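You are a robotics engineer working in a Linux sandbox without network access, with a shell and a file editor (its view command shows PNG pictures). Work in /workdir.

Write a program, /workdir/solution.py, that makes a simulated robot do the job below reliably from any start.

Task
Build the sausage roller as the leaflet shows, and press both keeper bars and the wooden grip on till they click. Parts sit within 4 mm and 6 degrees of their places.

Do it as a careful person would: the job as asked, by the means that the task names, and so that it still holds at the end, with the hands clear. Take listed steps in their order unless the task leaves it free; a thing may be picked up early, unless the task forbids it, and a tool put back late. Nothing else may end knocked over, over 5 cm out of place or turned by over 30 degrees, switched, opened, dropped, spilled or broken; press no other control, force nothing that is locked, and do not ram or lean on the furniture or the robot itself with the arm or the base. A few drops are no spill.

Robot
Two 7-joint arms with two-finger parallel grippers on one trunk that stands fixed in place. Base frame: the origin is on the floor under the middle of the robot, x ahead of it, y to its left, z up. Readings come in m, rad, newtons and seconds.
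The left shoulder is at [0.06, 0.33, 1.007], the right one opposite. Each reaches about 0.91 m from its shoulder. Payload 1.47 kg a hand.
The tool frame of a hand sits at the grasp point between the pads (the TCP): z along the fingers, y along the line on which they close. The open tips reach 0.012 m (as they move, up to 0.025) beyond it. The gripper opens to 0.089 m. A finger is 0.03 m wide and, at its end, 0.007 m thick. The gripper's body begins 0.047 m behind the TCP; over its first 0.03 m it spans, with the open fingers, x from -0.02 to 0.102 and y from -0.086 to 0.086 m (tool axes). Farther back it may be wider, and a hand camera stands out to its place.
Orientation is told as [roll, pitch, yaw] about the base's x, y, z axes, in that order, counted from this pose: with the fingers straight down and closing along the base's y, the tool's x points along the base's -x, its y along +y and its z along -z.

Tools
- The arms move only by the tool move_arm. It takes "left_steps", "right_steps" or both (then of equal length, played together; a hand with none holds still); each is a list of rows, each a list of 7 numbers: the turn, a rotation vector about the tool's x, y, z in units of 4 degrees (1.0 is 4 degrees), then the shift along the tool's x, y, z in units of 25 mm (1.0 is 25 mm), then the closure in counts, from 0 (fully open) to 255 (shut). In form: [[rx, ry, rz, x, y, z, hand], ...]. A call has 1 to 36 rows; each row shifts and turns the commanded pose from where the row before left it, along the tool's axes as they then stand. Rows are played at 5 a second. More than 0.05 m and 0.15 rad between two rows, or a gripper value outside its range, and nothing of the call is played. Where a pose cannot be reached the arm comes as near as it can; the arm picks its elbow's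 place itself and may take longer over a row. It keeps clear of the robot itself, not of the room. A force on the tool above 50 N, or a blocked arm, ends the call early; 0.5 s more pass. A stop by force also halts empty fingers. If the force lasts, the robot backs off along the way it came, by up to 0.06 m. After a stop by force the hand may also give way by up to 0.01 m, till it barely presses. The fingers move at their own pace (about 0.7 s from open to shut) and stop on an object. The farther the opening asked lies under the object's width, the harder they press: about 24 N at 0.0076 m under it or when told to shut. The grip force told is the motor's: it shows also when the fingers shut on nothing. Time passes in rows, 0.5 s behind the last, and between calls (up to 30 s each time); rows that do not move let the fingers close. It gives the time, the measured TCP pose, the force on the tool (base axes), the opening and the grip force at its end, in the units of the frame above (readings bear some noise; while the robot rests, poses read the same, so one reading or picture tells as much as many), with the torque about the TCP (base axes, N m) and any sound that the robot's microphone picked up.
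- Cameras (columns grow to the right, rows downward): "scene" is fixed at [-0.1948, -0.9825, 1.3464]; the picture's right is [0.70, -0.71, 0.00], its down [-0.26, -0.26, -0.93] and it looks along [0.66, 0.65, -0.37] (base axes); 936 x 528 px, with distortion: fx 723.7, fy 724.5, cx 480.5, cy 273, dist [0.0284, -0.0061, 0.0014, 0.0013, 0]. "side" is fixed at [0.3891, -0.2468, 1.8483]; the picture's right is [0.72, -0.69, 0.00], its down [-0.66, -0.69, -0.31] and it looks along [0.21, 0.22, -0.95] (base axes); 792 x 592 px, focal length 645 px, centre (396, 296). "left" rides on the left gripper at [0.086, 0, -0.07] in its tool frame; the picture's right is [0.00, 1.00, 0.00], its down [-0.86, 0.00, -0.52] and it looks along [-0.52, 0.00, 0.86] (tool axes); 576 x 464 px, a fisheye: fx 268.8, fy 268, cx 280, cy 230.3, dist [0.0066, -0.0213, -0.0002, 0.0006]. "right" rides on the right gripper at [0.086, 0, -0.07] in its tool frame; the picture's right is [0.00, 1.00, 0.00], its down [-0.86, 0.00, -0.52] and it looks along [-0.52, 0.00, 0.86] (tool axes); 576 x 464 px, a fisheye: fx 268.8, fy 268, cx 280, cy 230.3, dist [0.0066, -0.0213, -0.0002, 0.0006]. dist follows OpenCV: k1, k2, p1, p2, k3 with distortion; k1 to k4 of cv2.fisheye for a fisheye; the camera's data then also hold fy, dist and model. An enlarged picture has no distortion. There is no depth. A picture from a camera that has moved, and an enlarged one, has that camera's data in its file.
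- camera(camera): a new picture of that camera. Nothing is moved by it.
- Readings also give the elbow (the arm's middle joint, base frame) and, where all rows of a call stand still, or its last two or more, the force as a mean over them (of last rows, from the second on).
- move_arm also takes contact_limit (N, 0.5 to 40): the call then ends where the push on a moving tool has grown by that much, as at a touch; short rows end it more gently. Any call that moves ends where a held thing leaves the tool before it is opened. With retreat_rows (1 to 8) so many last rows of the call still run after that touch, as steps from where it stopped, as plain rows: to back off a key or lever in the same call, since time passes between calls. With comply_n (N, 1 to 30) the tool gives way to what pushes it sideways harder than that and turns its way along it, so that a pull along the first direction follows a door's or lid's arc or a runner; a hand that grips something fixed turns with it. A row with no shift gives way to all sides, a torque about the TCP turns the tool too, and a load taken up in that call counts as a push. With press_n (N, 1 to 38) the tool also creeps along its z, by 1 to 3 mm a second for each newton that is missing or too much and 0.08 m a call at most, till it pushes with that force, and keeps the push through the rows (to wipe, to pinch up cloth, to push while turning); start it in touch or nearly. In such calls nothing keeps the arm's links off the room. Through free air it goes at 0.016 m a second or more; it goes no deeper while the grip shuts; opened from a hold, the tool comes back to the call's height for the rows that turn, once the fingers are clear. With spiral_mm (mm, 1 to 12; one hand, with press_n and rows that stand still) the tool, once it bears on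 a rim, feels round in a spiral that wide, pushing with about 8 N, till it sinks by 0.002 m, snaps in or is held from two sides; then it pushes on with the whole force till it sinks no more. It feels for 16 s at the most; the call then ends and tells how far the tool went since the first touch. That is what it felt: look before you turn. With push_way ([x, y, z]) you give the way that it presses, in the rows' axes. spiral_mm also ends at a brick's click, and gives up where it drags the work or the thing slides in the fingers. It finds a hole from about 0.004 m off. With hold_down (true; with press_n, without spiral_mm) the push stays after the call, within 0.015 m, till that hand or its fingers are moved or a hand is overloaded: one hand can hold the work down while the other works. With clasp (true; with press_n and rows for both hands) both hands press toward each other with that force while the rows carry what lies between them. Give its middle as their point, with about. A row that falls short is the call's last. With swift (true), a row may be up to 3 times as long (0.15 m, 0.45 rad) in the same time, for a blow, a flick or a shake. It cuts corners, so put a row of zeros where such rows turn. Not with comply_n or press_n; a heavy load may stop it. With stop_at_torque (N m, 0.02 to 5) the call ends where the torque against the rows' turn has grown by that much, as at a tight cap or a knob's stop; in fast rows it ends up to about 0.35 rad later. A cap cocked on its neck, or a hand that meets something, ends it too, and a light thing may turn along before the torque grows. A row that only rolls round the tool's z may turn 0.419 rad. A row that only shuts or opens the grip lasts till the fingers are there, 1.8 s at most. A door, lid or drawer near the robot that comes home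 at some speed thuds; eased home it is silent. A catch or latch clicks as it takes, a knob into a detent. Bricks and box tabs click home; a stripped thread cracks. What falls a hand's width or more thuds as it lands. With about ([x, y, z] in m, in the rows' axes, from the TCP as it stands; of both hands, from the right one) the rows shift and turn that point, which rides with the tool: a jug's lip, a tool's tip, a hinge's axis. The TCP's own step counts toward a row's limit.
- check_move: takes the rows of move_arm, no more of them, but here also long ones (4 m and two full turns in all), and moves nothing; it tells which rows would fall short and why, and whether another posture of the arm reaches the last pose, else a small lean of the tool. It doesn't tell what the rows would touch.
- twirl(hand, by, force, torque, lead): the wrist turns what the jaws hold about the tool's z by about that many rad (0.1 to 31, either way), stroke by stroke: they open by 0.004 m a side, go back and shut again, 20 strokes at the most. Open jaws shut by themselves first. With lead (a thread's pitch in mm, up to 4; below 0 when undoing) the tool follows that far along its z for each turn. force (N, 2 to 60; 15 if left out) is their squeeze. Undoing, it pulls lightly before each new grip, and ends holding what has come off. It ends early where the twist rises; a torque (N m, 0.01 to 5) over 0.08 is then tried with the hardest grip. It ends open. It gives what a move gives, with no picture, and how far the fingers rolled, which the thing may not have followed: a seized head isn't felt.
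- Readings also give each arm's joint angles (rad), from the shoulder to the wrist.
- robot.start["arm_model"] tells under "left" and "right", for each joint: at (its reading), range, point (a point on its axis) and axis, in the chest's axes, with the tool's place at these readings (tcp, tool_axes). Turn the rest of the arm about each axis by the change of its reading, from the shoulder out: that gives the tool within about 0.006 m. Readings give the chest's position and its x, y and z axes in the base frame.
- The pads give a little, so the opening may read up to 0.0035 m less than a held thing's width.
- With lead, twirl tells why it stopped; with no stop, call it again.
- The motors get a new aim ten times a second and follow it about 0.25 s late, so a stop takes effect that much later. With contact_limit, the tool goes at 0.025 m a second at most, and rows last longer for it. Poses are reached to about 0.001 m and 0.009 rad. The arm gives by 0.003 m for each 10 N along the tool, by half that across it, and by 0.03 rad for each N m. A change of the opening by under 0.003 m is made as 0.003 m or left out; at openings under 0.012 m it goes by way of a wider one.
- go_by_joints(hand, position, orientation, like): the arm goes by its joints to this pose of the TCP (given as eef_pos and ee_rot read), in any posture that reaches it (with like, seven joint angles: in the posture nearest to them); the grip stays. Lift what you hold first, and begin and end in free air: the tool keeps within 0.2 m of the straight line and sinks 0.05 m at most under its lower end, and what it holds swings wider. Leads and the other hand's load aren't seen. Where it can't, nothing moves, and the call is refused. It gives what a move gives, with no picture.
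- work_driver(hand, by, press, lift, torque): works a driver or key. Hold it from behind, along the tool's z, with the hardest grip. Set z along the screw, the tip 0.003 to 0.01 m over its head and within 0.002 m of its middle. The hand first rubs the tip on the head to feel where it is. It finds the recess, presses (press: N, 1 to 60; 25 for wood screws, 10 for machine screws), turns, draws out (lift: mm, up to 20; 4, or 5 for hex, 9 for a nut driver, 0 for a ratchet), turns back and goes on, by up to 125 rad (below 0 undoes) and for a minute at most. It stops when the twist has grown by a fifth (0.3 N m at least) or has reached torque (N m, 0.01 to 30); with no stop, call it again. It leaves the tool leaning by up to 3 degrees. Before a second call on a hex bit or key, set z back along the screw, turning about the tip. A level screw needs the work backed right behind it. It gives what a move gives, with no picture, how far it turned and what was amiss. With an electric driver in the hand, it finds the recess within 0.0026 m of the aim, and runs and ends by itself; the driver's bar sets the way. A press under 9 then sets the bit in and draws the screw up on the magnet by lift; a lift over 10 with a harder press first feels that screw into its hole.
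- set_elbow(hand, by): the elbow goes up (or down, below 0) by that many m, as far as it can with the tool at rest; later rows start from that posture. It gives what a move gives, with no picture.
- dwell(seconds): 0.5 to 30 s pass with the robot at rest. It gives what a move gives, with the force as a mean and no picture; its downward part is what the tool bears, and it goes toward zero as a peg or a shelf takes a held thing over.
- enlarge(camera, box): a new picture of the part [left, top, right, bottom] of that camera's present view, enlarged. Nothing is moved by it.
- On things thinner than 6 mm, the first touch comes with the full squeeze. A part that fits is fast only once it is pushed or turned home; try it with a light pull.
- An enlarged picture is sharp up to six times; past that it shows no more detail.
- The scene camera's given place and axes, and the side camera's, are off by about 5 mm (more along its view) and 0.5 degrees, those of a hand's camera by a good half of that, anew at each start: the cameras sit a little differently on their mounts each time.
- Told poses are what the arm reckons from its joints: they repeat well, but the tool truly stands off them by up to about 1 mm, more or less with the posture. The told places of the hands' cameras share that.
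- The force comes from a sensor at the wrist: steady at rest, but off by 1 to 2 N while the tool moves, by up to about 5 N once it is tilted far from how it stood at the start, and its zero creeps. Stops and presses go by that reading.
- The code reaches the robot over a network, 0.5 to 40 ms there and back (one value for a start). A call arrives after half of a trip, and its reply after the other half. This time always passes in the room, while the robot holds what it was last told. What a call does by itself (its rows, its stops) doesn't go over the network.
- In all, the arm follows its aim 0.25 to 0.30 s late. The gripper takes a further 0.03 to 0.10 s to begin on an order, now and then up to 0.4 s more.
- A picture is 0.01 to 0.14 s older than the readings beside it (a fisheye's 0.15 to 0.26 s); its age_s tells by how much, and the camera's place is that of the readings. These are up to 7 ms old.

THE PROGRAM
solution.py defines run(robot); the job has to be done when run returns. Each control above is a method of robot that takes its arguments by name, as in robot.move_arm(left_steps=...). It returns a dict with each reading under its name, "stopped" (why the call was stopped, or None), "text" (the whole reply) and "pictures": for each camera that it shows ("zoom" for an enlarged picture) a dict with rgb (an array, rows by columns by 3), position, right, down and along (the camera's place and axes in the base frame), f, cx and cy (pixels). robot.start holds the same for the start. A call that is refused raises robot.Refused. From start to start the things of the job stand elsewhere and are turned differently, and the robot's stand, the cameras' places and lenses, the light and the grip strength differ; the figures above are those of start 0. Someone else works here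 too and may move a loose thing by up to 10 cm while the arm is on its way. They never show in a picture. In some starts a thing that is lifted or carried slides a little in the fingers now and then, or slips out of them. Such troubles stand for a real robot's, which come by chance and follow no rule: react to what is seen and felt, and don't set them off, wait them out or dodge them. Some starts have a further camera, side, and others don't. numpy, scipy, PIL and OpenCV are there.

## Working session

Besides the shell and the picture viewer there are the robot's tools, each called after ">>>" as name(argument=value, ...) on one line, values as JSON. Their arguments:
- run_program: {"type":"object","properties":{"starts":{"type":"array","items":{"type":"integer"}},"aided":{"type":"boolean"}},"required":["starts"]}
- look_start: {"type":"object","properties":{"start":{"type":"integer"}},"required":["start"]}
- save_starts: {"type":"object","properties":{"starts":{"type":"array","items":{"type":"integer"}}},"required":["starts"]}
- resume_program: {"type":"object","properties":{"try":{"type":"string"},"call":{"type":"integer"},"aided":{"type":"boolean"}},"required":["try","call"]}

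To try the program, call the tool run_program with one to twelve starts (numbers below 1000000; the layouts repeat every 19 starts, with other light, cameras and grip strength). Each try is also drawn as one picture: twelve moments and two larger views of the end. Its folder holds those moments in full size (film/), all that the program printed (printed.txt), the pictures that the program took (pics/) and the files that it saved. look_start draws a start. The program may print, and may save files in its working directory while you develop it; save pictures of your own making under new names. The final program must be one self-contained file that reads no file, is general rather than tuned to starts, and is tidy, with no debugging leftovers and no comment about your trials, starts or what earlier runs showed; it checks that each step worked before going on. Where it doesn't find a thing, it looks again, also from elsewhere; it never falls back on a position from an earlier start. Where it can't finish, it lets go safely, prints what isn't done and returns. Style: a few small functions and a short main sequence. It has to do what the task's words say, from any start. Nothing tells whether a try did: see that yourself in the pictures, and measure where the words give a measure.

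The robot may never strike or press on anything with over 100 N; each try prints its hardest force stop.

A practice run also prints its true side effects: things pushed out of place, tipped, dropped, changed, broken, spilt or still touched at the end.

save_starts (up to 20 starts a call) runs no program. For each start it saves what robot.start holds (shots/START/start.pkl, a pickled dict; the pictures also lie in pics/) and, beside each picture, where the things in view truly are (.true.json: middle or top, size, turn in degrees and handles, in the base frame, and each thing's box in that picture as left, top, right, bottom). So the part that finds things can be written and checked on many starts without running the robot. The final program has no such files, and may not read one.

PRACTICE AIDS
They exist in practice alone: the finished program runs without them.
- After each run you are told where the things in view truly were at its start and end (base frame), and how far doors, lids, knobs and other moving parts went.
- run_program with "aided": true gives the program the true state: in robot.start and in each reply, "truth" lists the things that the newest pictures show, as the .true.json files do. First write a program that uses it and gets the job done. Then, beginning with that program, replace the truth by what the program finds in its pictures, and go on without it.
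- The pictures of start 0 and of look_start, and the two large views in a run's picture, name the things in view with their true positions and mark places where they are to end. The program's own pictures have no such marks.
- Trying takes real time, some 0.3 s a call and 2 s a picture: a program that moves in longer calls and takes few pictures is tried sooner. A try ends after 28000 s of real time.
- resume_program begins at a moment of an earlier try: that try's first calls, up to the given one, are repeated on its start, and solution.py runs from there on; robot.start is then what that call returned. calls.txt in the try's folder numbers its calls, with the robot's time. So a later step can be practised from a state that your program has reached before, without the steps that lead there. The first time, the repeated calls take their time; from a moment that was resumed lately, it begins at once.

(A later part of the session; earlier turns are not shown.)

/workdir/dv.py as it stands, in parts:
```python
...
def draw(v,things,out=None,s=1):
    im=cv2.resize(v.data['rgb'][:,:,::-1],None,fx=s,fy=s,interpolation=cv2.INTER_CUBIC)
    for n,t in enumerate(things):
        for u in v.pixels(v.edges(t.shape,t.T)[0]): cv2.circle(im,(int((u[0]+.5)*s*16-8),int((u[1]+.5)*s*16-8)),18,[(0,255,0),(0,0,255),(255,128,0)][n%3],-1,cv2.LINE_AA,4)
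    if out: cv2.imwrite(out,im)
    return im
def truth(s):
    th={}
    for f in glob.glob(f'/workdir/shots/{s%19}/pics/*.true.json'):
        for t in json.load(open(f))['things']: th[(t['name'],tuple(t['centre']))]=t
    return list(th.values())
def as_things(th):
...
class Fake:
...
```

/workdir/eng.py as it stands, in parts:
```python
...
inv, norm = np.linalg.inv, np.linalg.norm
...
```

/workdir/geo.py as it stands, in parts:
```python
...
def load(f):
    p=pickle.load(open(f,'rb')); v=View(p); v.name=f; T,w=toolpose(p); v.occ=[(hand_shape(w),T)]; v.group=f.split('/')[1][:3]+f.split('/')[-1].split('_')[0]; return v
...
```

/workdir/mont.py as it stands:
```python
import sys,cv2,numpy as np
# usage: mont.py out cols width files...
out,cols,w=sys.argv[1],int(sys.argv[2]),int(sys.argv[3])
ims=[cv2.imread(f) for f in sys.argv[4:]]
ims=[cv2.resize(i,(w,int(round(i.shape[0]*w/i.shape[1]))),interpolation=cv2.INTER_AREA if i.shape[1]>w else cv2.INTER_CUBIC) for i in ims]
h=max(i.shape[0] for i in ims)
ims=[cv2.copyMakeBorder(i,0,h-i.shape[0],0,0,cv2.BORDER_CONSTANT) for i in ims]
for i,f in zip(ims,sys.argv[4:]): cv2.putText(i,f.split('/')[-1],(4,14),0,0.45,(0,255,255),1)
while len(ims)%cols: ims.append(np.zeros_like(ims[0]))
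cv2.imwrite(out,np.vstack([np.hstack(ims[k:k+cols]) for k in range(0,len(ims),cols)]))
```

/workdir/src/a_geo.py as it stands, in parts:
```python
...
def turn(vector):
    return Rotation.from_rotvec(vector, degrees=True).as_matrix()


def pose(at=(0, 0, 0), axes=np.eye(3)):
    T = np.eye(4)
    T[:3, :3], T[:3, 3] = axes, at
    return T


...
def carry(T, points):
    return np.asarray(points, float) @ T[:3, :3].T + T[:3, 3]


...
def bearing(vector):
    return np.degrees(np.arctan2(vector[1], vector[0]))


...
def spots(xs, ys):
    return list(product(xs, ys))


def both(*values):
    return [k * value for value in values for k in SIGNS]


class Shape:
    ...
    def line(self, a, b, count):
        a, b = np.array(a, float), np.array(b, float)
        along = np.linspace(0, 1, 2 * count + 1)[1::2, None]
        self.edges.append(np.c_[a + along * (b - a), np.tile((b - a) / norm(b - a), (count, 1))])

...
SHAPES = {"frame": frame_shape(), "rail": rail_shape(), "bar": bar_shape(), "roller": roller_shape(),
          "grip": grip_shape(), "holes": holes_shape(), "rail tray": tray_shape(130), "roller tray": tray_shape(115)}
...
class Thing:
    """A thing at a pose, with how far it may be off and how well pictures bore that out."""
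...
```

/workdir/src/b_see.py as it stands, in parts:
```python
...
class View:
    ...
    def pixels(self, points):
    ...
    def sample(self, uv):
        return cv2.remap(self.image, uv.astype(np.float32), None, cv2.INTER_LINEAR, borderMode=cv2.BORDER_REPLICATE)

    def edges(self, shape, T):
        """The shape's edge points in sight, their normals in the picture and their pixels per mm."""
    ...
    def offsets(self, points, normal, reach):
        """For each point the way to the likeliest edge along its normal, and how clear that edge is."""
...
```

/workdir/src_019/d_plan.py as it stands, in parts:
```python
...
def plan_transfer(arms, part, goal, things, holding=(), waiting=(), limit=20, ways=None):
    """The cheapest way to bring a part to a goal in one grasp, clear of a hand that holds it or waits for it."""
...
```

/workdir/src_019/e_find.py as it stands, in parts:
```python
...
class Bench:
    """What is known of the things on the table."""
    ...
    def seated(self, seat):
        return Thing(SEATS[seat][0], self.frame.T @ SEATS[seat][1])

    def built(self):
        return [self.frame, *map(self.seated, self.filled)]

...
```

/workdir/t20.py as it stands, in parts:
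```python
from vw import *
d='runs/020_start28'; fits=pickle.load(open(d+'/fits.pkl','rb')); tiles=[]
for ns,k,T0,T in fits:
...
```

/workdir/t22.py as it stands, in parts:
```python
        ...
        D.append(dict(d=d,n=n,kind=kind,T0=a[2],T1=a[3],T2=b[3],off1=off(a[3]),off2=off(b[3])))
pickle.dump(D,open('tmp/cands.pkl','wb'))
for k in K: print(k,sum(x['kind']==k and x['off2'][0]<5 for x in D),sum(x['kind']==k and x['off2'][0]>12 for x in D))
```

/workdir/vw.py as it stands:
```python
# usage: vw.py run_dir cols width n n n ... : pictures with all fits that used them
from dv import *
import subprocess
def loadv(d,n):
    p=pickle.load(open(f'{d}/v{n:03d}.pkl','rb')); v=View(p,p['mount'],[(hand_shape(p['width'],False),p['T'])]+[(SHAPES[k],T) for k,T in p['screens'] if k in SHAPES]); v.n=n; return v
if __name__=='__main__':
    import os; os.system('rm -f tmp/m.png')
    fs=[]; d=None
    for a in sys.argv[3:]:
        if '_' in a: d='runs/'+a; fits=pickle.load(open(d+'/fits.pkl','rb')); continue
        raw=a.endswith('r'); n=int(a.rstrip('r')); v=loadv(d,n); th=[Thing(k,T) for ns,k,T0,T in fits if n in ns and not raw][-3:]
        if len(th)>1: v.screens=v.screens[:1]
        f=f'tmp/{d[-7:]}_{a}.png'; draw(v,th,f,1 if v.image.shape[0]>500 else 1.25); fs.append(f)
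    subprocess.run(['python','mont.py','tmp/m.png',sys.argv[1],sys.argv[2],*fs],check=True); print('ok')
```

```bash
cd /workdir && cat > t23.py <<'E'
from vw import *
D=pickle.load(open('tmp/cands.pkl','rb')); rng=np.random.default_rng(0); out=[]
for x in D:
    lab=1 if x['off2'][0]<5 else 0 if x['off2'][0]>12 else None
    if lab is None: continue
    v=loadv(x['d'],x['n']); T=x['T2']; sh=SHAPES[x['kind']]
    P,N,S=v.edges(sh,T)
    if len(P)<10: continue
    off,clear=v.offsets(P,N,np.maximum(0.7*S,2))
    uv=v.pixels(P)+off[:,None]*N; Tn=N[:,::-1]*[1,-1]
    def grad(D_):
        k=np.arange(-2,3)[None,:,None]*Tn[:,None]
        a,b=v.sample(uv[:,None]+k+0.75*D_[:,None]),v.sample(uv[:,None]+k-0.75*D_[:,None]); return ((a-b)/(a+b)*2)
    gn,gt=(grad(N)**2).sum((1,2)),(grad(Tn)**2).sum((1,2))
    ax=v.pixels(P+T[:3,0])-v.pixels(P); ax/=norm(ax,axis=1,keepdims=True)
    cross=abs((ax*N).sum(1))>0.5
    out.append(dict(x,lab=lab,clear=clear,gn=gn,gt=gt,cross=cross,way=off/np.maximum(0.7*S,2),along=carry(inv(T),P)[:,0]))
pickle.dump(out,open('tmp/feat.pkl','wb'))
E
cat > t24.py <<'E'
import pickle,numpy as np
F=pickle.load(open('tmp/feat.pkl','rb'))
def m(a): return a.mean() if len(a) else 0
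def ori(x): return x['clear']*np.clip(1-3*x['gt']/(x['gn']+x['gt']),0,1)
V={'plain':lambda x:m(x['clear']),'ori':lambda x:m(ori(x)),'cross':lambda x:m(x['clear'][x['cross']]),'oricross':lambda x:m(ori(x)[x['cross']]),
 'geo':lambda x:np.sqrt(m(ori(x)[x['cross']])*m(ori(x)[~x['cross']])),'geo0':lambda x:np.sqrt(m(x['clear'][x['cross']])*m(x['clear'][~x['cross']])),
 'geo3':lambda x:(m(ori(x)[x['cross']&(x['along']>0)])*m(ori(x)[x['cross']&(x['along']<0)])*m(ori(x)[~x['cross']]))**(1/3)}
for k in ('rail','roller','bar','grip'):
    print(k)
    for n,f in V.items():
        t=np.array([f(x) for x in F if x['kind']==k and x['lab']]); u=np.array([f(x) for x in F if x['kind']==k and not x['lab']]+[0])
        print('  %9s'%n,'true',np.percentile(t,[0,3,10,50]).round(2),'false',np.percentile(u,[50,90,97,100]).round(2),'auc %.3f'%(t[:,None]>u).mean())
E
export OMP_NUM_THREADS=1; time python t23.py; python t24.py
```

```text
rail
      plain true [0.61 0.65 0.68 0.83] false [0.59 0.67 0.73 0.97] auc 0.965
        ori true [0.42 0.44 0.45 0.62] false [0.54 0.61 0.67 0.93] auc 0.750
      cross true [0.44 0.5  0.61 0.78] false [0.18 0.4  0.56 0.99] auc 0.988
   oricross true [0.15 0.3  0.32 0.42] false [0.06 0.18 0.22 0.99] auc 0.982
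        geo true [0.31 0.42 0.43 0.56] false [0.2  0.35 0.4  0.92] auc 0.985
       geo0 true [0.59 0.62 0.67 0.83] false [0.37 0.55 0.63 0.97] auc 0.989
       geo3 true [0.2  0.38 0.39 0.51] false [0.07 0.26 0.31 0.89] auc 0.989
roller
      plain true [0.43 0.53 0.65 0.74] false [0.43 0.56 0.63 0.88] auc 0.983
        ori true [0.09 0.29 0.36 0.5 ] false [0.22 0.34 0.4  0.6 ] auc 0.967
      cross true [0.   0.54 0.68 0.79] false [0.38 0.56 0.65 0.8 ] auc 0.983
   oricross true [0.   0.22 0.34 0.5 ] false [0.06 0.21 0.34 0.6 ] auc 0.981
        geo true [0.   0.26 0.34 0.5 ] false [0.12 0.25 0.35 0.56] auc 0.982
       geo0 true [0.   0.52 0.65 0.74] false [0.41 0.55 0.61 0.78] auc 0.981
       geo3 true [0.   0.09 0.31 0.51] false [0.04 0.19 0.28 0.43] auc 0.966
bar
      plain true [0.74 0.76 0.87 0.94] false [0.67 0.85 0.91 0.99] auc 0.959
        ori true [0.64 0.69 0.79 0.89] false [0.6  0.76 0.83 0.99] auc 0.960
      cross true [0.74 0.79 0.85 0.97] false [0.73 0.97 0.99 1.  ] auc 0.845
   oricross true [0.19 0.46 0.52 0.81] false [0.55 0.88 0.93 0.99] auc 0.726
        geo true [0.41 0.63 0.7  0.85] false [0.55 0.74 0.79 0.87] auc 0.928
       geo0 true [0.77 0.82 0.86 0.95] false [0.69 0.83 0.9  0.99] auc 0.972
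       geo3 true [0.   0.48 0.55 0.83] false [0.15 0.74 0.79 0.87] auc 0.880
grip
      plain true [0.8  0.82 0.83 0.87] false [0. 0. 0. 0.] auc 1.000
        ori true [0.7  0.74 0.76 0.8 ] false [0. 0. 0. 0.] auc 1.000
      cross true [0.61 0.62 0.68 0.82] false [0. 0. 0. 0.] auc 1.000
   oricross true [0.48 0.51 0.54 0.74] false [0. 0. 0. 0.] auc 1.000
        geo true [0.67 0.69 0.71 0.79] false [0. 0. 0. 0.] auc 1.000
       geo0 true [0.77 0.78 0.8  0.86] false [0. 0. 0. 0.] auc 1.000
       geo3 true [0.   0.34 0.65 0.78] false [0. 0. 0. 0.] auc 0.965
real	0m21.758s
user	0m18.210s
sys	0m2.984s
```

```bash
cd /workdir && cat > t25.py <<'E'
from vw import *
F=pickle.load(open('tmp/feat.pkl','rb')); kind,lab=sys.argv[1],int(sys.argv[2])
def m(a): return a.mean() if len(a) else 0
g=lambda x:np.sqrt(m(x['clear'][x['cross']])*m(x['clear'][~x['cross']]))
L=sorted([x for x in F if x['kind']==kind and x['lab']==lab],key=lambda x:g(x)*(1 if lab else -1)); tiles=[]; seen=[]
for x in L:
    if any(d==x['d'] and norm(p-x['T2'][:2,3])<25 for d,p in seen): continue
    seen.append((x['d'],x['T2'][:2,3])); v=loadv(x['d'],x['n']); im=cv2.resize(draw(v,[Thing(kind,x['T2'])]),(300,300),interpolation=cv2.INTER_AREA)
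    cv2.putText(im,'%s %d %.2f z%d'%(x['d'][6:].replace('start',''),x['n'],g(x),x['T2'][2,3]),(2,14),0,0.5,(0,255,255)); tiles.append(im)
    if len(tiles)==int(sys.argv[3]): break
cv2.imwrite(sys.argv[4],np.vstack([np.hstack(tiles[i:i+5]) for i in range(0,len(tiles),5)]))
E
python t25.py roller 0 10 tmp/a.png; python t25.py roller 1 5 tmp/b.png;  python t25.py bar 0 5 tmp/c.png; python -c "
import cv2,numpy as np
cv2.imwrite('tmp/m.png',np.vstack([cv2.imread(f'tmp/{k}.png') for k in 'abc']))"
```

```text
(no output)
```

View /workdir/tmp/m.png

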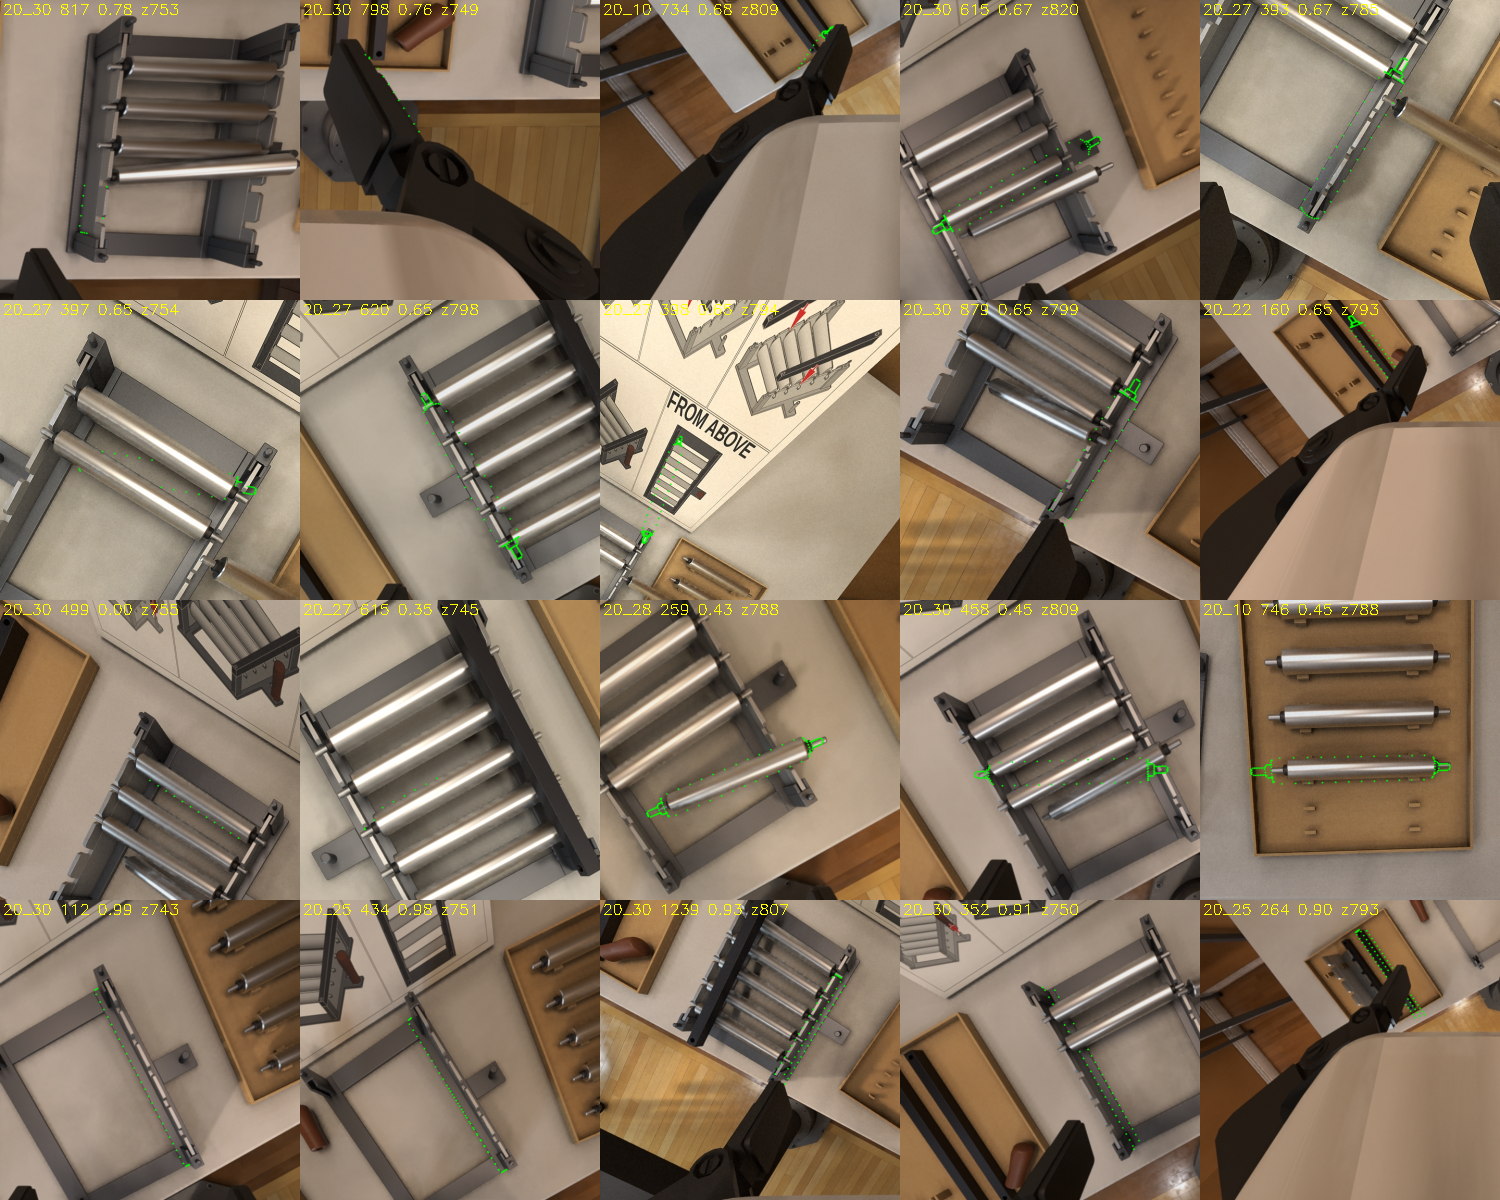

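```bash
cd /workdir && cat > t26.py <<'E'
import re,glob,pickle,numpy as np
K={'rail':'side rail','roller':'steel','bar':'keeper','grip':'wooden'}; R={}
for d in sorted(glob.glob('runs/020*')+glob.glob('runs/019*')):
    L=[re.match(r'\s+refit \[([\d, ]+)\] (\w+) \(([^|]*)\|([^)]*)\).* ([\d.]+)$',l) for l in open(d+'/log.txt')]
    for a,b in zip(L,L[1:]):
        if not(a and b and a[1]==b[1] and a[2]==b[2] in K): continue
        ns=[int(x) for x in a[1].split(',')]; p,q=(np.array(m[3].split(','),float) for m in (a,b)); ang=np.array(a[4].split(','),float)
        if a[2]!='grip' and (abs(ang[1])>0.45 or abs((ang[0]+45)%90-45)>0.45) or p[2]>790: continue
        tp=[np.array(t['centre'])*1000 for t in pickle.load(open(f'{d}/v{ns[0]:03d}.pkl','rb'))['truth'] or [] if K[a[2]] in t['name']]
        if not tp: continue
        t=min(tp,key=lambda t:np.linalg.norm(t-p))
        if np.linalg.norm((t-p)[:2])>12 or max(float(a[5]),float(b[5]))<0.55: continue
        R.setdefault((a[2],len(ns),'flat' if abs(t[2]-p[2])<1.9 else 'perched'),[]).append((float(b[5])-float(a[5]),float(a[5])))
for k in sorted(R): r=np.array(R[k]); print(k,len(r),'gain',np.percentile(r[:,0],[0,10,50,90,97,100]).round(2),'flat score',np.percentile(r[:,1],[0,10,50,100]).round(2))
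E
python t26.py
```

```text
('bar', 1, 'flat') 135 gain [-0.01  0.    0.04  0.11  0.2   0.31] flat score [0.54 0.7  0.88 0.93]
('bar', 1, 'perched') 3 gain [0.02 0.03 0.06 0.08 0.09 0.09] flat score [0.57 0.62 0.83 0.85]
('bar', 3, 'flat') 14 gain [-0.06 -0.02  0.    0.02  0.04  0.04] flat score [0.83 0.85 0.87 0.92]
('bar', 3, 'perched') 1 gain [0.02 0.02 0.02 0.02 0.02 0.02] flat score [0.84 0.84 0.84 0.84]
('grip', 1, 'flat') 72 gain [-0.01  0.02  0.05  0.11  0.14  0.15] flat score [0.63 0.71 0.76 0.85]
('grip', 1, 'perched') 1 gain [0.22 0.22 0.22 0.22 0.22 0.22] flat score [0.33 0.33 0.33 0.33]
('grip', 2, 'flat') 7 gain [-0.01 -0.    0.03  0.03  0.04  0.04] flat score [0.73 0.75 0.8  0.87]
('rail', 1, 'flat') 49 gain [-0.01  0.    0.01  0.04  0.05  0.05] flat score [0.66 0.68 0.84 0.88]
('rail', 1, 'perched') 8 gain [0.05 0.08 0.12 0.14 0.16 0.17] flat score [0.55 0.55 0.7  0.83]
('rail', 3, 'flat') 24 gain [0.   0.   0.01 0.02 0.03 0.05] flat score [0.79 0.83 0.86 0.89]
('rail', 3, 'perched') 1 gain [0.03 0.03 0.03 0.03 0.03 0.03] flat score [0.75 0.75 0.75 0.75]
('roller', 1, 'flat') 244 gain [-0.07 -0.01  0.02  0.05  0.07  0.13] flat score [0.5  0.64 0.7  0.84]
('roller', 1, 'perched') 19 gain [-0.14 -0.03  0.04  0.15  0.24  0.27] flat score [0.42 0.49 0.56 0.77]
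('roller', 3, 'flat') 52 gain [-0.02  0.    0.02  0.05  0.06  0.08] flat score [0.59 0.63 0.68 0.82]
```

```bash
cd /workdir && cat > t27.py <<'E'
from vw import *
v=loadv('runs/020_start28',555); R=pose([664,400,744],turn(2*Z)); ims=[]
for z in (0,22):
    g=np.stack(np.meshgrid(np.arange(100,-100,-0.3),np.arange(30,-70,-0.3),z,indexing='ij'),-1)[:,:,0]
    im=cv2.remap(v.data['rgb'],v.pixels(carry(R,g)).astype('f'),None,cv2.INTER_CUBIC)[:,:,::-1].copy()
    for x in range(-80,81,20): cv2.putText(im,'-%d'%x,(0,int((100-x)/0.3)+4),0,0.4,(0,255,255))
    for y in (0,-45): cv2.line(im,(int((30-y)/0.3),0),(int((30-y)/0.3),700),(0,255,0))
    ims.append(im)
cv2.imwrite('tmp/m.png',np.hstack(ims))
E
python t27.py
```

```text
(no output)
```

View /workdir/tmp/m.png

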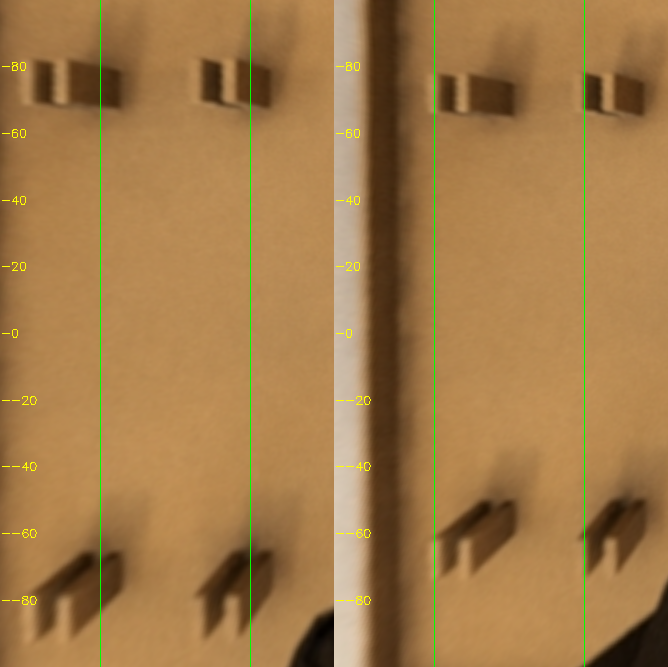

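```bash
cd /workdir && cat > t28.py <<'E'
from dv import *
for s in range(19):
    th=as_things(truth(s)); F=[t for t in th if t.kind=='frame'][0]; b=Bench(Fake(s)); row=[]
    trays=[t for t in th if 'tray' in t.kind]
    for dx in (0,-30):
        b.frame=Thing('frame',pose(dx*X)@F.T); c=[]
        for i in range(10):
            b.filled=list(range(i)); g=b.seated(i); p=plan_transfer(b.arms,g,g.T,b.built(),limit=40); c.append(p.cost if p else 99)
        row.append('%4.0f %4.0f %4.0f %4.0f'%(max(c[:2]),max(c[2:7]),max(c[7:9]),c[9]))
    print(s,'%.0f %4.0f %4.0f'%(*F.T[:2,3],bearing(F.T[:,0])),'|',' | '.join(row),'near %.0f'%carry(F.T,[[x,y,0] for x,y in spots(both(95),both(128))+[(146,0)]])[:,0].min(),'tray %.0f'%min([t.T[0,3]-140 for t in trays]+[999]))
E
export OMP_NUM_THREADS=1; time python t28.py
```

```text
0 668   39 -101 |    0    5    0    0 |    0    4    0    0 near 524 tray 500
1 626   13    3 |    1    2    1    1 |    1    2    1    1 near 524 tray 538
2 680   61  -93 |    0    7    0    0 |    0    5    0    0 near 548 tray 528
3 635   -3    4 |    1    2    1    1 |    1    2    1    1 near 531 tray 999
4 667  -26  -94 |    0    5    0    0 |    0    4    0    0 near 532 tray 999
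5 711  -24   84 |    0    5    0    1 |    0    4    0    0 near 574 tray 999
6 680   56  -88 |    0    6    0    0 |    0    5    0    0 near 549 tray 518
7 611   40    3 |    1    2    1    1 |    1    2    1    1 near 509 tray 529
8 654  -41   89 |    0    3    0    0 |    0    3    0    0 near 524 tray 533
9 668   10  -87 |    0    6    0    0 |    0    4    0    0 near 535 tray 528
10 710  -61  172 |    4    3    4    0 |    1    2    2    0 near 566 tray 552
11 641   58  -93 |    0    5    0    0 |    0    3    0    0 near 509 tray 999
12 698  -33  -85 |    0    9    0    0 |    0    6    0    0 near 562 tray 576
13 697  -34   84 |    0    4    0    0 |    0    3    0    0 near 560 tray 572
14 705   36   93 |    0    5    0    0 |    0    3    0    0 near 573 tray 999
15 655    0  -89 |    0    5    0    0 |    0    4    0    0 near 525 tray 516
16 657  -64  -76 |    0    5    0    0 |    0    4    0    0 near 510 tray 524
17 672  -22  -94 |    0    6    0    0 |    0    4    0    0 near 537 tray 999
18 686   56  -90 |    0    7    0    0 |    0    5    0    0 near 558 tray 521
real	5m12.518s
user	5m11.372s
sys	0m0.054s
```

```bash
cd /workdir && ls && wc -l src/*.py && cat build.sh && cat src/a_geo.py
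```

```text
__pycache__
arm.py
build.sh
dev_drop.py
dev_grip.py
dev_probe.py
devtail.py
dv.py
ed.py
eng.py
g_frame.py
g_parts.py
geo.py
ls.py
mont.py
p.py
pics
raw.py
runs
shots
sm.py
solution.py
src
src_013
src_019
start0
t1.py
t10.py
t11.py
t12.py
t13.py
t14.py
t15.py
t16.py
t17.py
t18.py
t19.py
t2.py
t20.py
t21.py
t22.py
t23.py
t24.py
t25.py
t26.py
t27.py
t28.py
t3.py
t4.py
t5.py
t6.py
t7.py
t8.py
t9.py
tmp
tr.sh
tt.py
vw.py
x1.py
x2.py
xlib.py
  307 src/a_geo.py
  222 src/b_see.py
  168 src/c_arm.py
  126 src/d_plan.py
  177 src/e_find.py
  304 src/f_job.py
 1304 total
#!/bin/bash
cd /workdir; cat src/*.py > solution.py
[ "$1" = final ] || cat devtail.py $2 >> solution.py
python -m py_compile solution.py && wc -l solution.py
"""Builds the sausage roller. Lengths are in mm, angles in degrees, poses are 4 x 4 matrices."""
from collections import namedtuple
from contextlib import suppress
from functools import cache
from itertools import product

import cv2
import numpy as np
from numpy.linalg import inv, norm
from scipy.spatial.transform import Rotation

X, Y, Z = np.eye(3)
SIGNS = (-1, 1)
TABLE = 740


# Geometry

def turn(vector):
    return Rotation.from_rotvec(vector, degrees=True).as_matrix()


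def pose(at=(0, 0, 0), axes=np.eye(3)):
    T = np.eye(4)
    T[:3, :3], T[:3, 3] = axes, at
    return T


def twist(step):
    """The pose of six numbers: a shift and a rotation vector."""
    return pose(step[:3], turn(step[3:]))


def untwist(T):
    return np.r_[T[:3, 3], Rotation.from_matrix(T[:3, :3]).as_rotvec(degrees=True)]


def spun(vector):
    return pose(axes=turn(vector))


def raised(T, height):
    return pose(height * Z) @ T


def carry(T, points):
    return np.asarray(points, float) @ T[:3, :3].T + T[:3, 3]


def wrap(angle):
    return (angle + 180) % 360 - 180


def bearing(vector):
    return np.degrees(np.arctan2(vector[1], vector[0]))


def heading(T):
    """Level axes that head the way of this pose."""
    return turn(bearing(T[:, 0]) * Z)


def spots(xs, ys):
    return list(product(xs, ys))


def both(*values):
    return [k * value for value in values for k in SIGNS]


class Shape:
    """A rigid thing: the edges that a picture shows of it, and the boxes and cylinders that it fills."""

    def __init__(self):
        self.edges, self.cones, self.solids = [], [], []

    def line(self, a, b, count):
        a, b = np.array(a, float), np.array(b, float)
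        along = np.linspace(0, 1, 2 * count + 1)[1::2, None]
        self.edges.append(np.c_[a + along * (b - a), np.tile((b - a) / norm(b - a), (count, 1))])

    def ring(self, centre, axis, radius, count):
        u, v = np.roll(axis, 1), np.roll(axis, 2)
        angle = np.linspace(0, 2 * np.pi, count, endpoint=False)[:, None]
        self.edges.append(np.c_[centre + radius * (np.cos(angle) * u + np.sin(angle) * v),
                                np.cos(angle) * v - np.sin(angle) * u])

    def solid(self, low, high, axis=None):
        low, high = np.array(low, float), np.array(high, float)
        self.solids.append(((low + high) / 2, abs(high - low) / 2, axis))

    def lathe(self, origin, axis, profile, count):
        """A turned body; the profile lists places along the axis with their radii."""
        for (s0, r0), (s1, r1) in zip(profile, profile[1:]):
            for k in np.linspace(0, 1, 2 * count + 1)[1::2]:
                self.cones.append([*(origin + (s0 + k * (s1 - s0)) * axis), *axis, r0 + k * (r1 - r0),
                                   (r1 - r0) / (s1 - s0)])
            across = min(r0, r1) * (1 - abs(axis))
            self.solid(origin + s0 * axis - across, origin + s1 * axis + across, axis)

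    def outline(self, eye):
        """The edge points that face the eye, silhouettes of round parts included, and their directions."""
        rows = list(self.edges)
        if self.cones:
            centre, axis, radius, slope = np.split(np.array(self.cones), [3, 6, 7], axis=1)
            height = ((eye - centre) * axis).sum(1, keepdims=True)
            out = eye - centre - height * axis
            far = norm(out, axis=1, keepdims=True) + 1e-9
            cos = (radius + slope * height) / far
            for side in (-1, 1):
                ray = (cos * out + side * np.sqrt(np.maximum(1 - cos ** 2, 0)) * np.cross(axis, out)) / far
                rows.append(np.c_[centre + radius * ray, axis + slope * ray][abs(cos[:, 0]) < 1])
        rows = np.vstack(rows)
        rows = rows[~self.hides(eye, rows[:, :3], -0.15)]
        return rows[:, :3], rows[:, 3:]

    def hides(self, eye, points, margin):
        """Which of the points lie behind one of the solids."""
        hidden = np.zeros(len(points), bool)
        ray = eye - points + 1e-9
        for centre, half, axis in self.solids:
            start, half = points - centre, half + margin
            ends = np.sort([(-half - start) / ray, (half - start) / ray], axis=0)
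            enter, leave = ends[0].max(1), ends[1].min(1)
            if axis is not None:
                flat = 1 - abs(axis)
                a, b, c = ray ** 2 @ flat, start * ray @ flat, start ** 2 @ flat - (half * flat).max() ** 2
                root = np.sqrt(np.maximum(b * b - a * c, 0))
                enter, leave = np.maximum(enter, (-b - root) / a), np.minimum(leave, (-b + root) / a)
            hidden |= np.maximum(enter, 0) < np.minimum(leave, 1)
        return hidden

    def distance(self, points, nearest):
        """How near the nearest of the points comes to the solids, or the given distance if none is nearer."""
        for centre, half, axis in self.solids:
            near = points[(abs(points - centre) < half + nearest).all(1)] - centre
            out = abs(near) - half
            if axis is not None:
                flat = 1 - abs(axis)
                out = np.c_[out @ abs(axis), norm(near * flat, axis=1) - (half * flat).max()]
            nearest = (norm(np.maximum(out, 0), axis=1) + np.minimum(out.max(1), 0)).min(initial=nearest)
        return nearest


# The things of the kit. A part's x runs along its length; the frame's x points to its tab.

def frame_shape():
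    s = Shape()
    for i in SIGNS:
        s.solid([i * 69, -128, 0], [i * 95, 128, 4])
        s.solid([-69, i * 100, 0], [69, i * 128, 4])
        for z in (0, 4):
            s.line([i * 69, -100, z], [i * 69, 100, z], 24)
            s.line([-69, i * 100, z], [69, i * 100, z], 20)
            s.line([-95, i * 128, z], [95, i * 128, z], 20)
            s.line([95, i * 16, z], [146, i * 16, z], 12)
            s.line([146, 0, z], [146, i * 16, z], 5)
            for j in SIGNS:
                s.line([i * 95, j * 20, z], [i * 95, j * 128, z], 12)
    for x, j in product((-82, 82), SIGNS):
        s.solid([x - 6.4, j * 110, 4], [x + 6.4, j * 126, 44])
        s.lathe(np.array([x, j * 118, 0]), Z, [(44, 3), (53, 3)], 4)
        s.ring([x, j * 118, 54], Z, 2, 8)
        for y in (110, 126):
            s.line([x - 6.4, j * y, 44], [x + 6.4, j * y, 44], 5)
        for k in SIGNS:
            s.solid([x + k * 2.35, j * 100, 4], [x + k * 6.4, j * 110, 42])
            s.line([x + k * 6.4, j * 100, 44], [x + k * 6.4, j * 126, 44], 10)
            s.line([x + k * 3.8, j * 100, 44], [x + k * 3.8, j * 110, 44], 4)
            for y in (100, 126):
                s.line([x + k * 6.4, j * y, 4], [x + k * 6.4, j * y, 44], 8)
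    s.solid([95, -16, 0], [146, 16, 4])
    s.lathe(130 * X, Z, [(4, 4.9), (27, 4.9)], 6)
    s.ring([130, 0, 28], Z, 3.9, 12)
    return s


def rail_shape():
    s = Shape()
    s.solid([-109.5, -2, -20], [109.5, 2, 8])
    ends = [-109.5, *(40 * notch + k * 6.5 for notch in range(-2, 3) for k in SIGNS), 109.5]
    for a, b in zip(ends[::2], ends[1::2]):
        s.solid([a, -2, 8], [b, 2, 20])
        for k, x in zip(SIGNS, (a, b)):
            s.line([a, 2 * k, 20], [b, 2 * k, 20], 6)
            s.line([x, -1.5, 20], [x, 1.5, 20], 4)
    for notch, k in product(range(-80, 81, 40), SIGNS):
        s.line([notch - 3.5, 2 * k, 8], [notch + 3.5, 2 * k, 8], 2)
        s.line([notch + 3.5 * k, -1.5, 17], [notch + 3.5 * k, 1.5, 17], 2)
        for j in SIGNS:
            s.line([notch + 3.5 * k, 2 * j, 8], [notch + 3.5 * k, 2 * j, 17], 2)
    for k in SIGNS:
        s.line([-109.5, 2 * k, -20], [109.5, 2 * k, -20], 12)
        for j in SIGNS:
            s.line([109.5 * j, 2 * k, -20], [109.5 * j, 2 * k, 20], 6)
    return s


def bar_shape():
    s = Shape()
    s.solid([-126, -7, -7], [126, 7, 7])
    for k in SIGNS:
        for z in (-7, 7):
            s.line([-126, 7 * k, z], [126, 7 * k, z], 25)
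            s.line([126 * k, -6, z], [126 * k, 6, z], 8)
    return s


def holes_shape():
    """The sides of the two holes in a bar's top."""
    s = Shape()
    for x, y in spots(both(118), both(3.6)):
        s.line([x - 1.5, y, 7], [x + 1.5, y, 7], 8)
    return s


def roller_shape():
    s = Shape()
    s.lathe(0 * X, X, [(-72, 11), (72, 11)], 12)
    for k in SIGNS:
        s.lathe(0 * X, k * X, [(73, 5.5), (78, 5.5)], 5)
        s.lathe(0 * X, k * X, [(79, 3), (90, 3)], 8)
        for along, radius, count in ((73, 10, 24), (78.8, 4.7, 12), (91, 2.2, 8)):
            s.ring(k * along * X, X, radius, count)
    return s


def grip_shape():
    s = Shape()
    s.lathe(0 * X, X, [(-33, 12), (-21, 12), (-9, 12), (2, 12.9), (13, 14.1), (20, 14.3), (29, 13.2), (33, 5.7)], 5)
    s.ring(-33 * X, X, 12, 32)
    s.ring(29 * X, X, 13.2, 24)
    return s


def tray_shape(half_width):
    s = Shape()
    s.solid([-140, -half_width, 0], [140, half_width, 4])
    for k in SIGNS:
        s.solid([140 * k, -half_width, 0], [137 * k, half_width, 14])
        s.solid([-140, half_width * k, 0], [140, (half_width - 3) * k, 14])
        for inset, z in ((0, 0), (0, 14), (3, 14)):
            x, y = 140 - inset, half_width - inset
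            s.line([x * k, -y, z], [x * k, y, z], 20)
            s.line([-x, y * k, z], [x, y * k, z], 20)
    return s


def box_shape(*half):
    s = Shape()
    s.solid(np.negative(half), half)
    return s


def tip_of(width):
    """How far the finger tips reach past the TCP at this opening."""
    return 24.5 - 12.5 * (max(width - 30, 0) / 59) ** 1.5


def hand_shape(width, camera=True, margin=0):
    """The gripper at this opening, in the tool's axes."""
    s, tip = Shape(), tip_of(width)
    for k in SIGNS:
        for half, thick, back, front in ((16, 7, 42, 0), (9, 13, 60, 10), (18, 36, 75, 40)):
            s.solid([-half, k * width / 2, tip - back], [half, k * (width / 2 + thick), tip - front])
    s.solid([-30, -50, -150], [30, 50, -44])
    s.solid([-60, -25, -125], [-30, 25, -80])
    if camera:
        s.solid([30, -18, -105], [108, 18, -65])
    s.solids = [(centre, half + margin, axis) for centre, half, axis in s.solids]
    return s


SHAPES = {"frame": frame_shape(), "rail": rail_shape(), "bar": bar_shape(), "roller": roller_shape(),
          "grip": grip_shape(), "holes": holes_shape(), "rail tray": tray_shape(130), "roller tray": tray_shape(115)}
HALF_LENGTH = {"frame": 146, "rail": 109.5, "bar": 126, "roller": 91, "grip": 33}
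# How far a part's body reaches from its middle: along, and at the least and most across.
BODY = {"rail": (105, 2, 20), "bar": (108, 7, 10), "roller": (68, 11, 11), "grip": (25, 12, 14)}
UPRIGHT = turn(-90 * Y)
SEATS = [
    *(("rail", pose([82 * k, 0, 24], turn(90 * Z))) for k in SIGNS),
    *(("roller", pose([0, y, 35])) for y in range(-80, 81, 40)),
    *(("bar", pose([82 * k, 0, 51], turn(90 * Z))) for k in SIGNS),
    ("grip", pose([130, 0, 37], UPRIGHT)),
]


def ends(kind):
    return np.outer(SIGNS, X) * HALF_LENGTH[kind]


class Thing:
    """A thing at a pose, with how far it may be off and how well pictures bore that out."""

    def __init__(self, kind, T, doubt=None, score=1.0, shape=None):
        self.kind, self.T, self.doubt, self.score, self.shape = kind, T, doubt, score, shape or SHAPES[kind]

    def ends(self):
        return carry(self.T, ends(self.kind))

    def core(self):
        return carry(self.T, np.outer(np.linspace(-1, 1, 61), BODY[self.kind][0] * X))

    def distance(self, points, at_most=10):
        return self.shape.distance(carry(inv(self.T), points), at_most)
```

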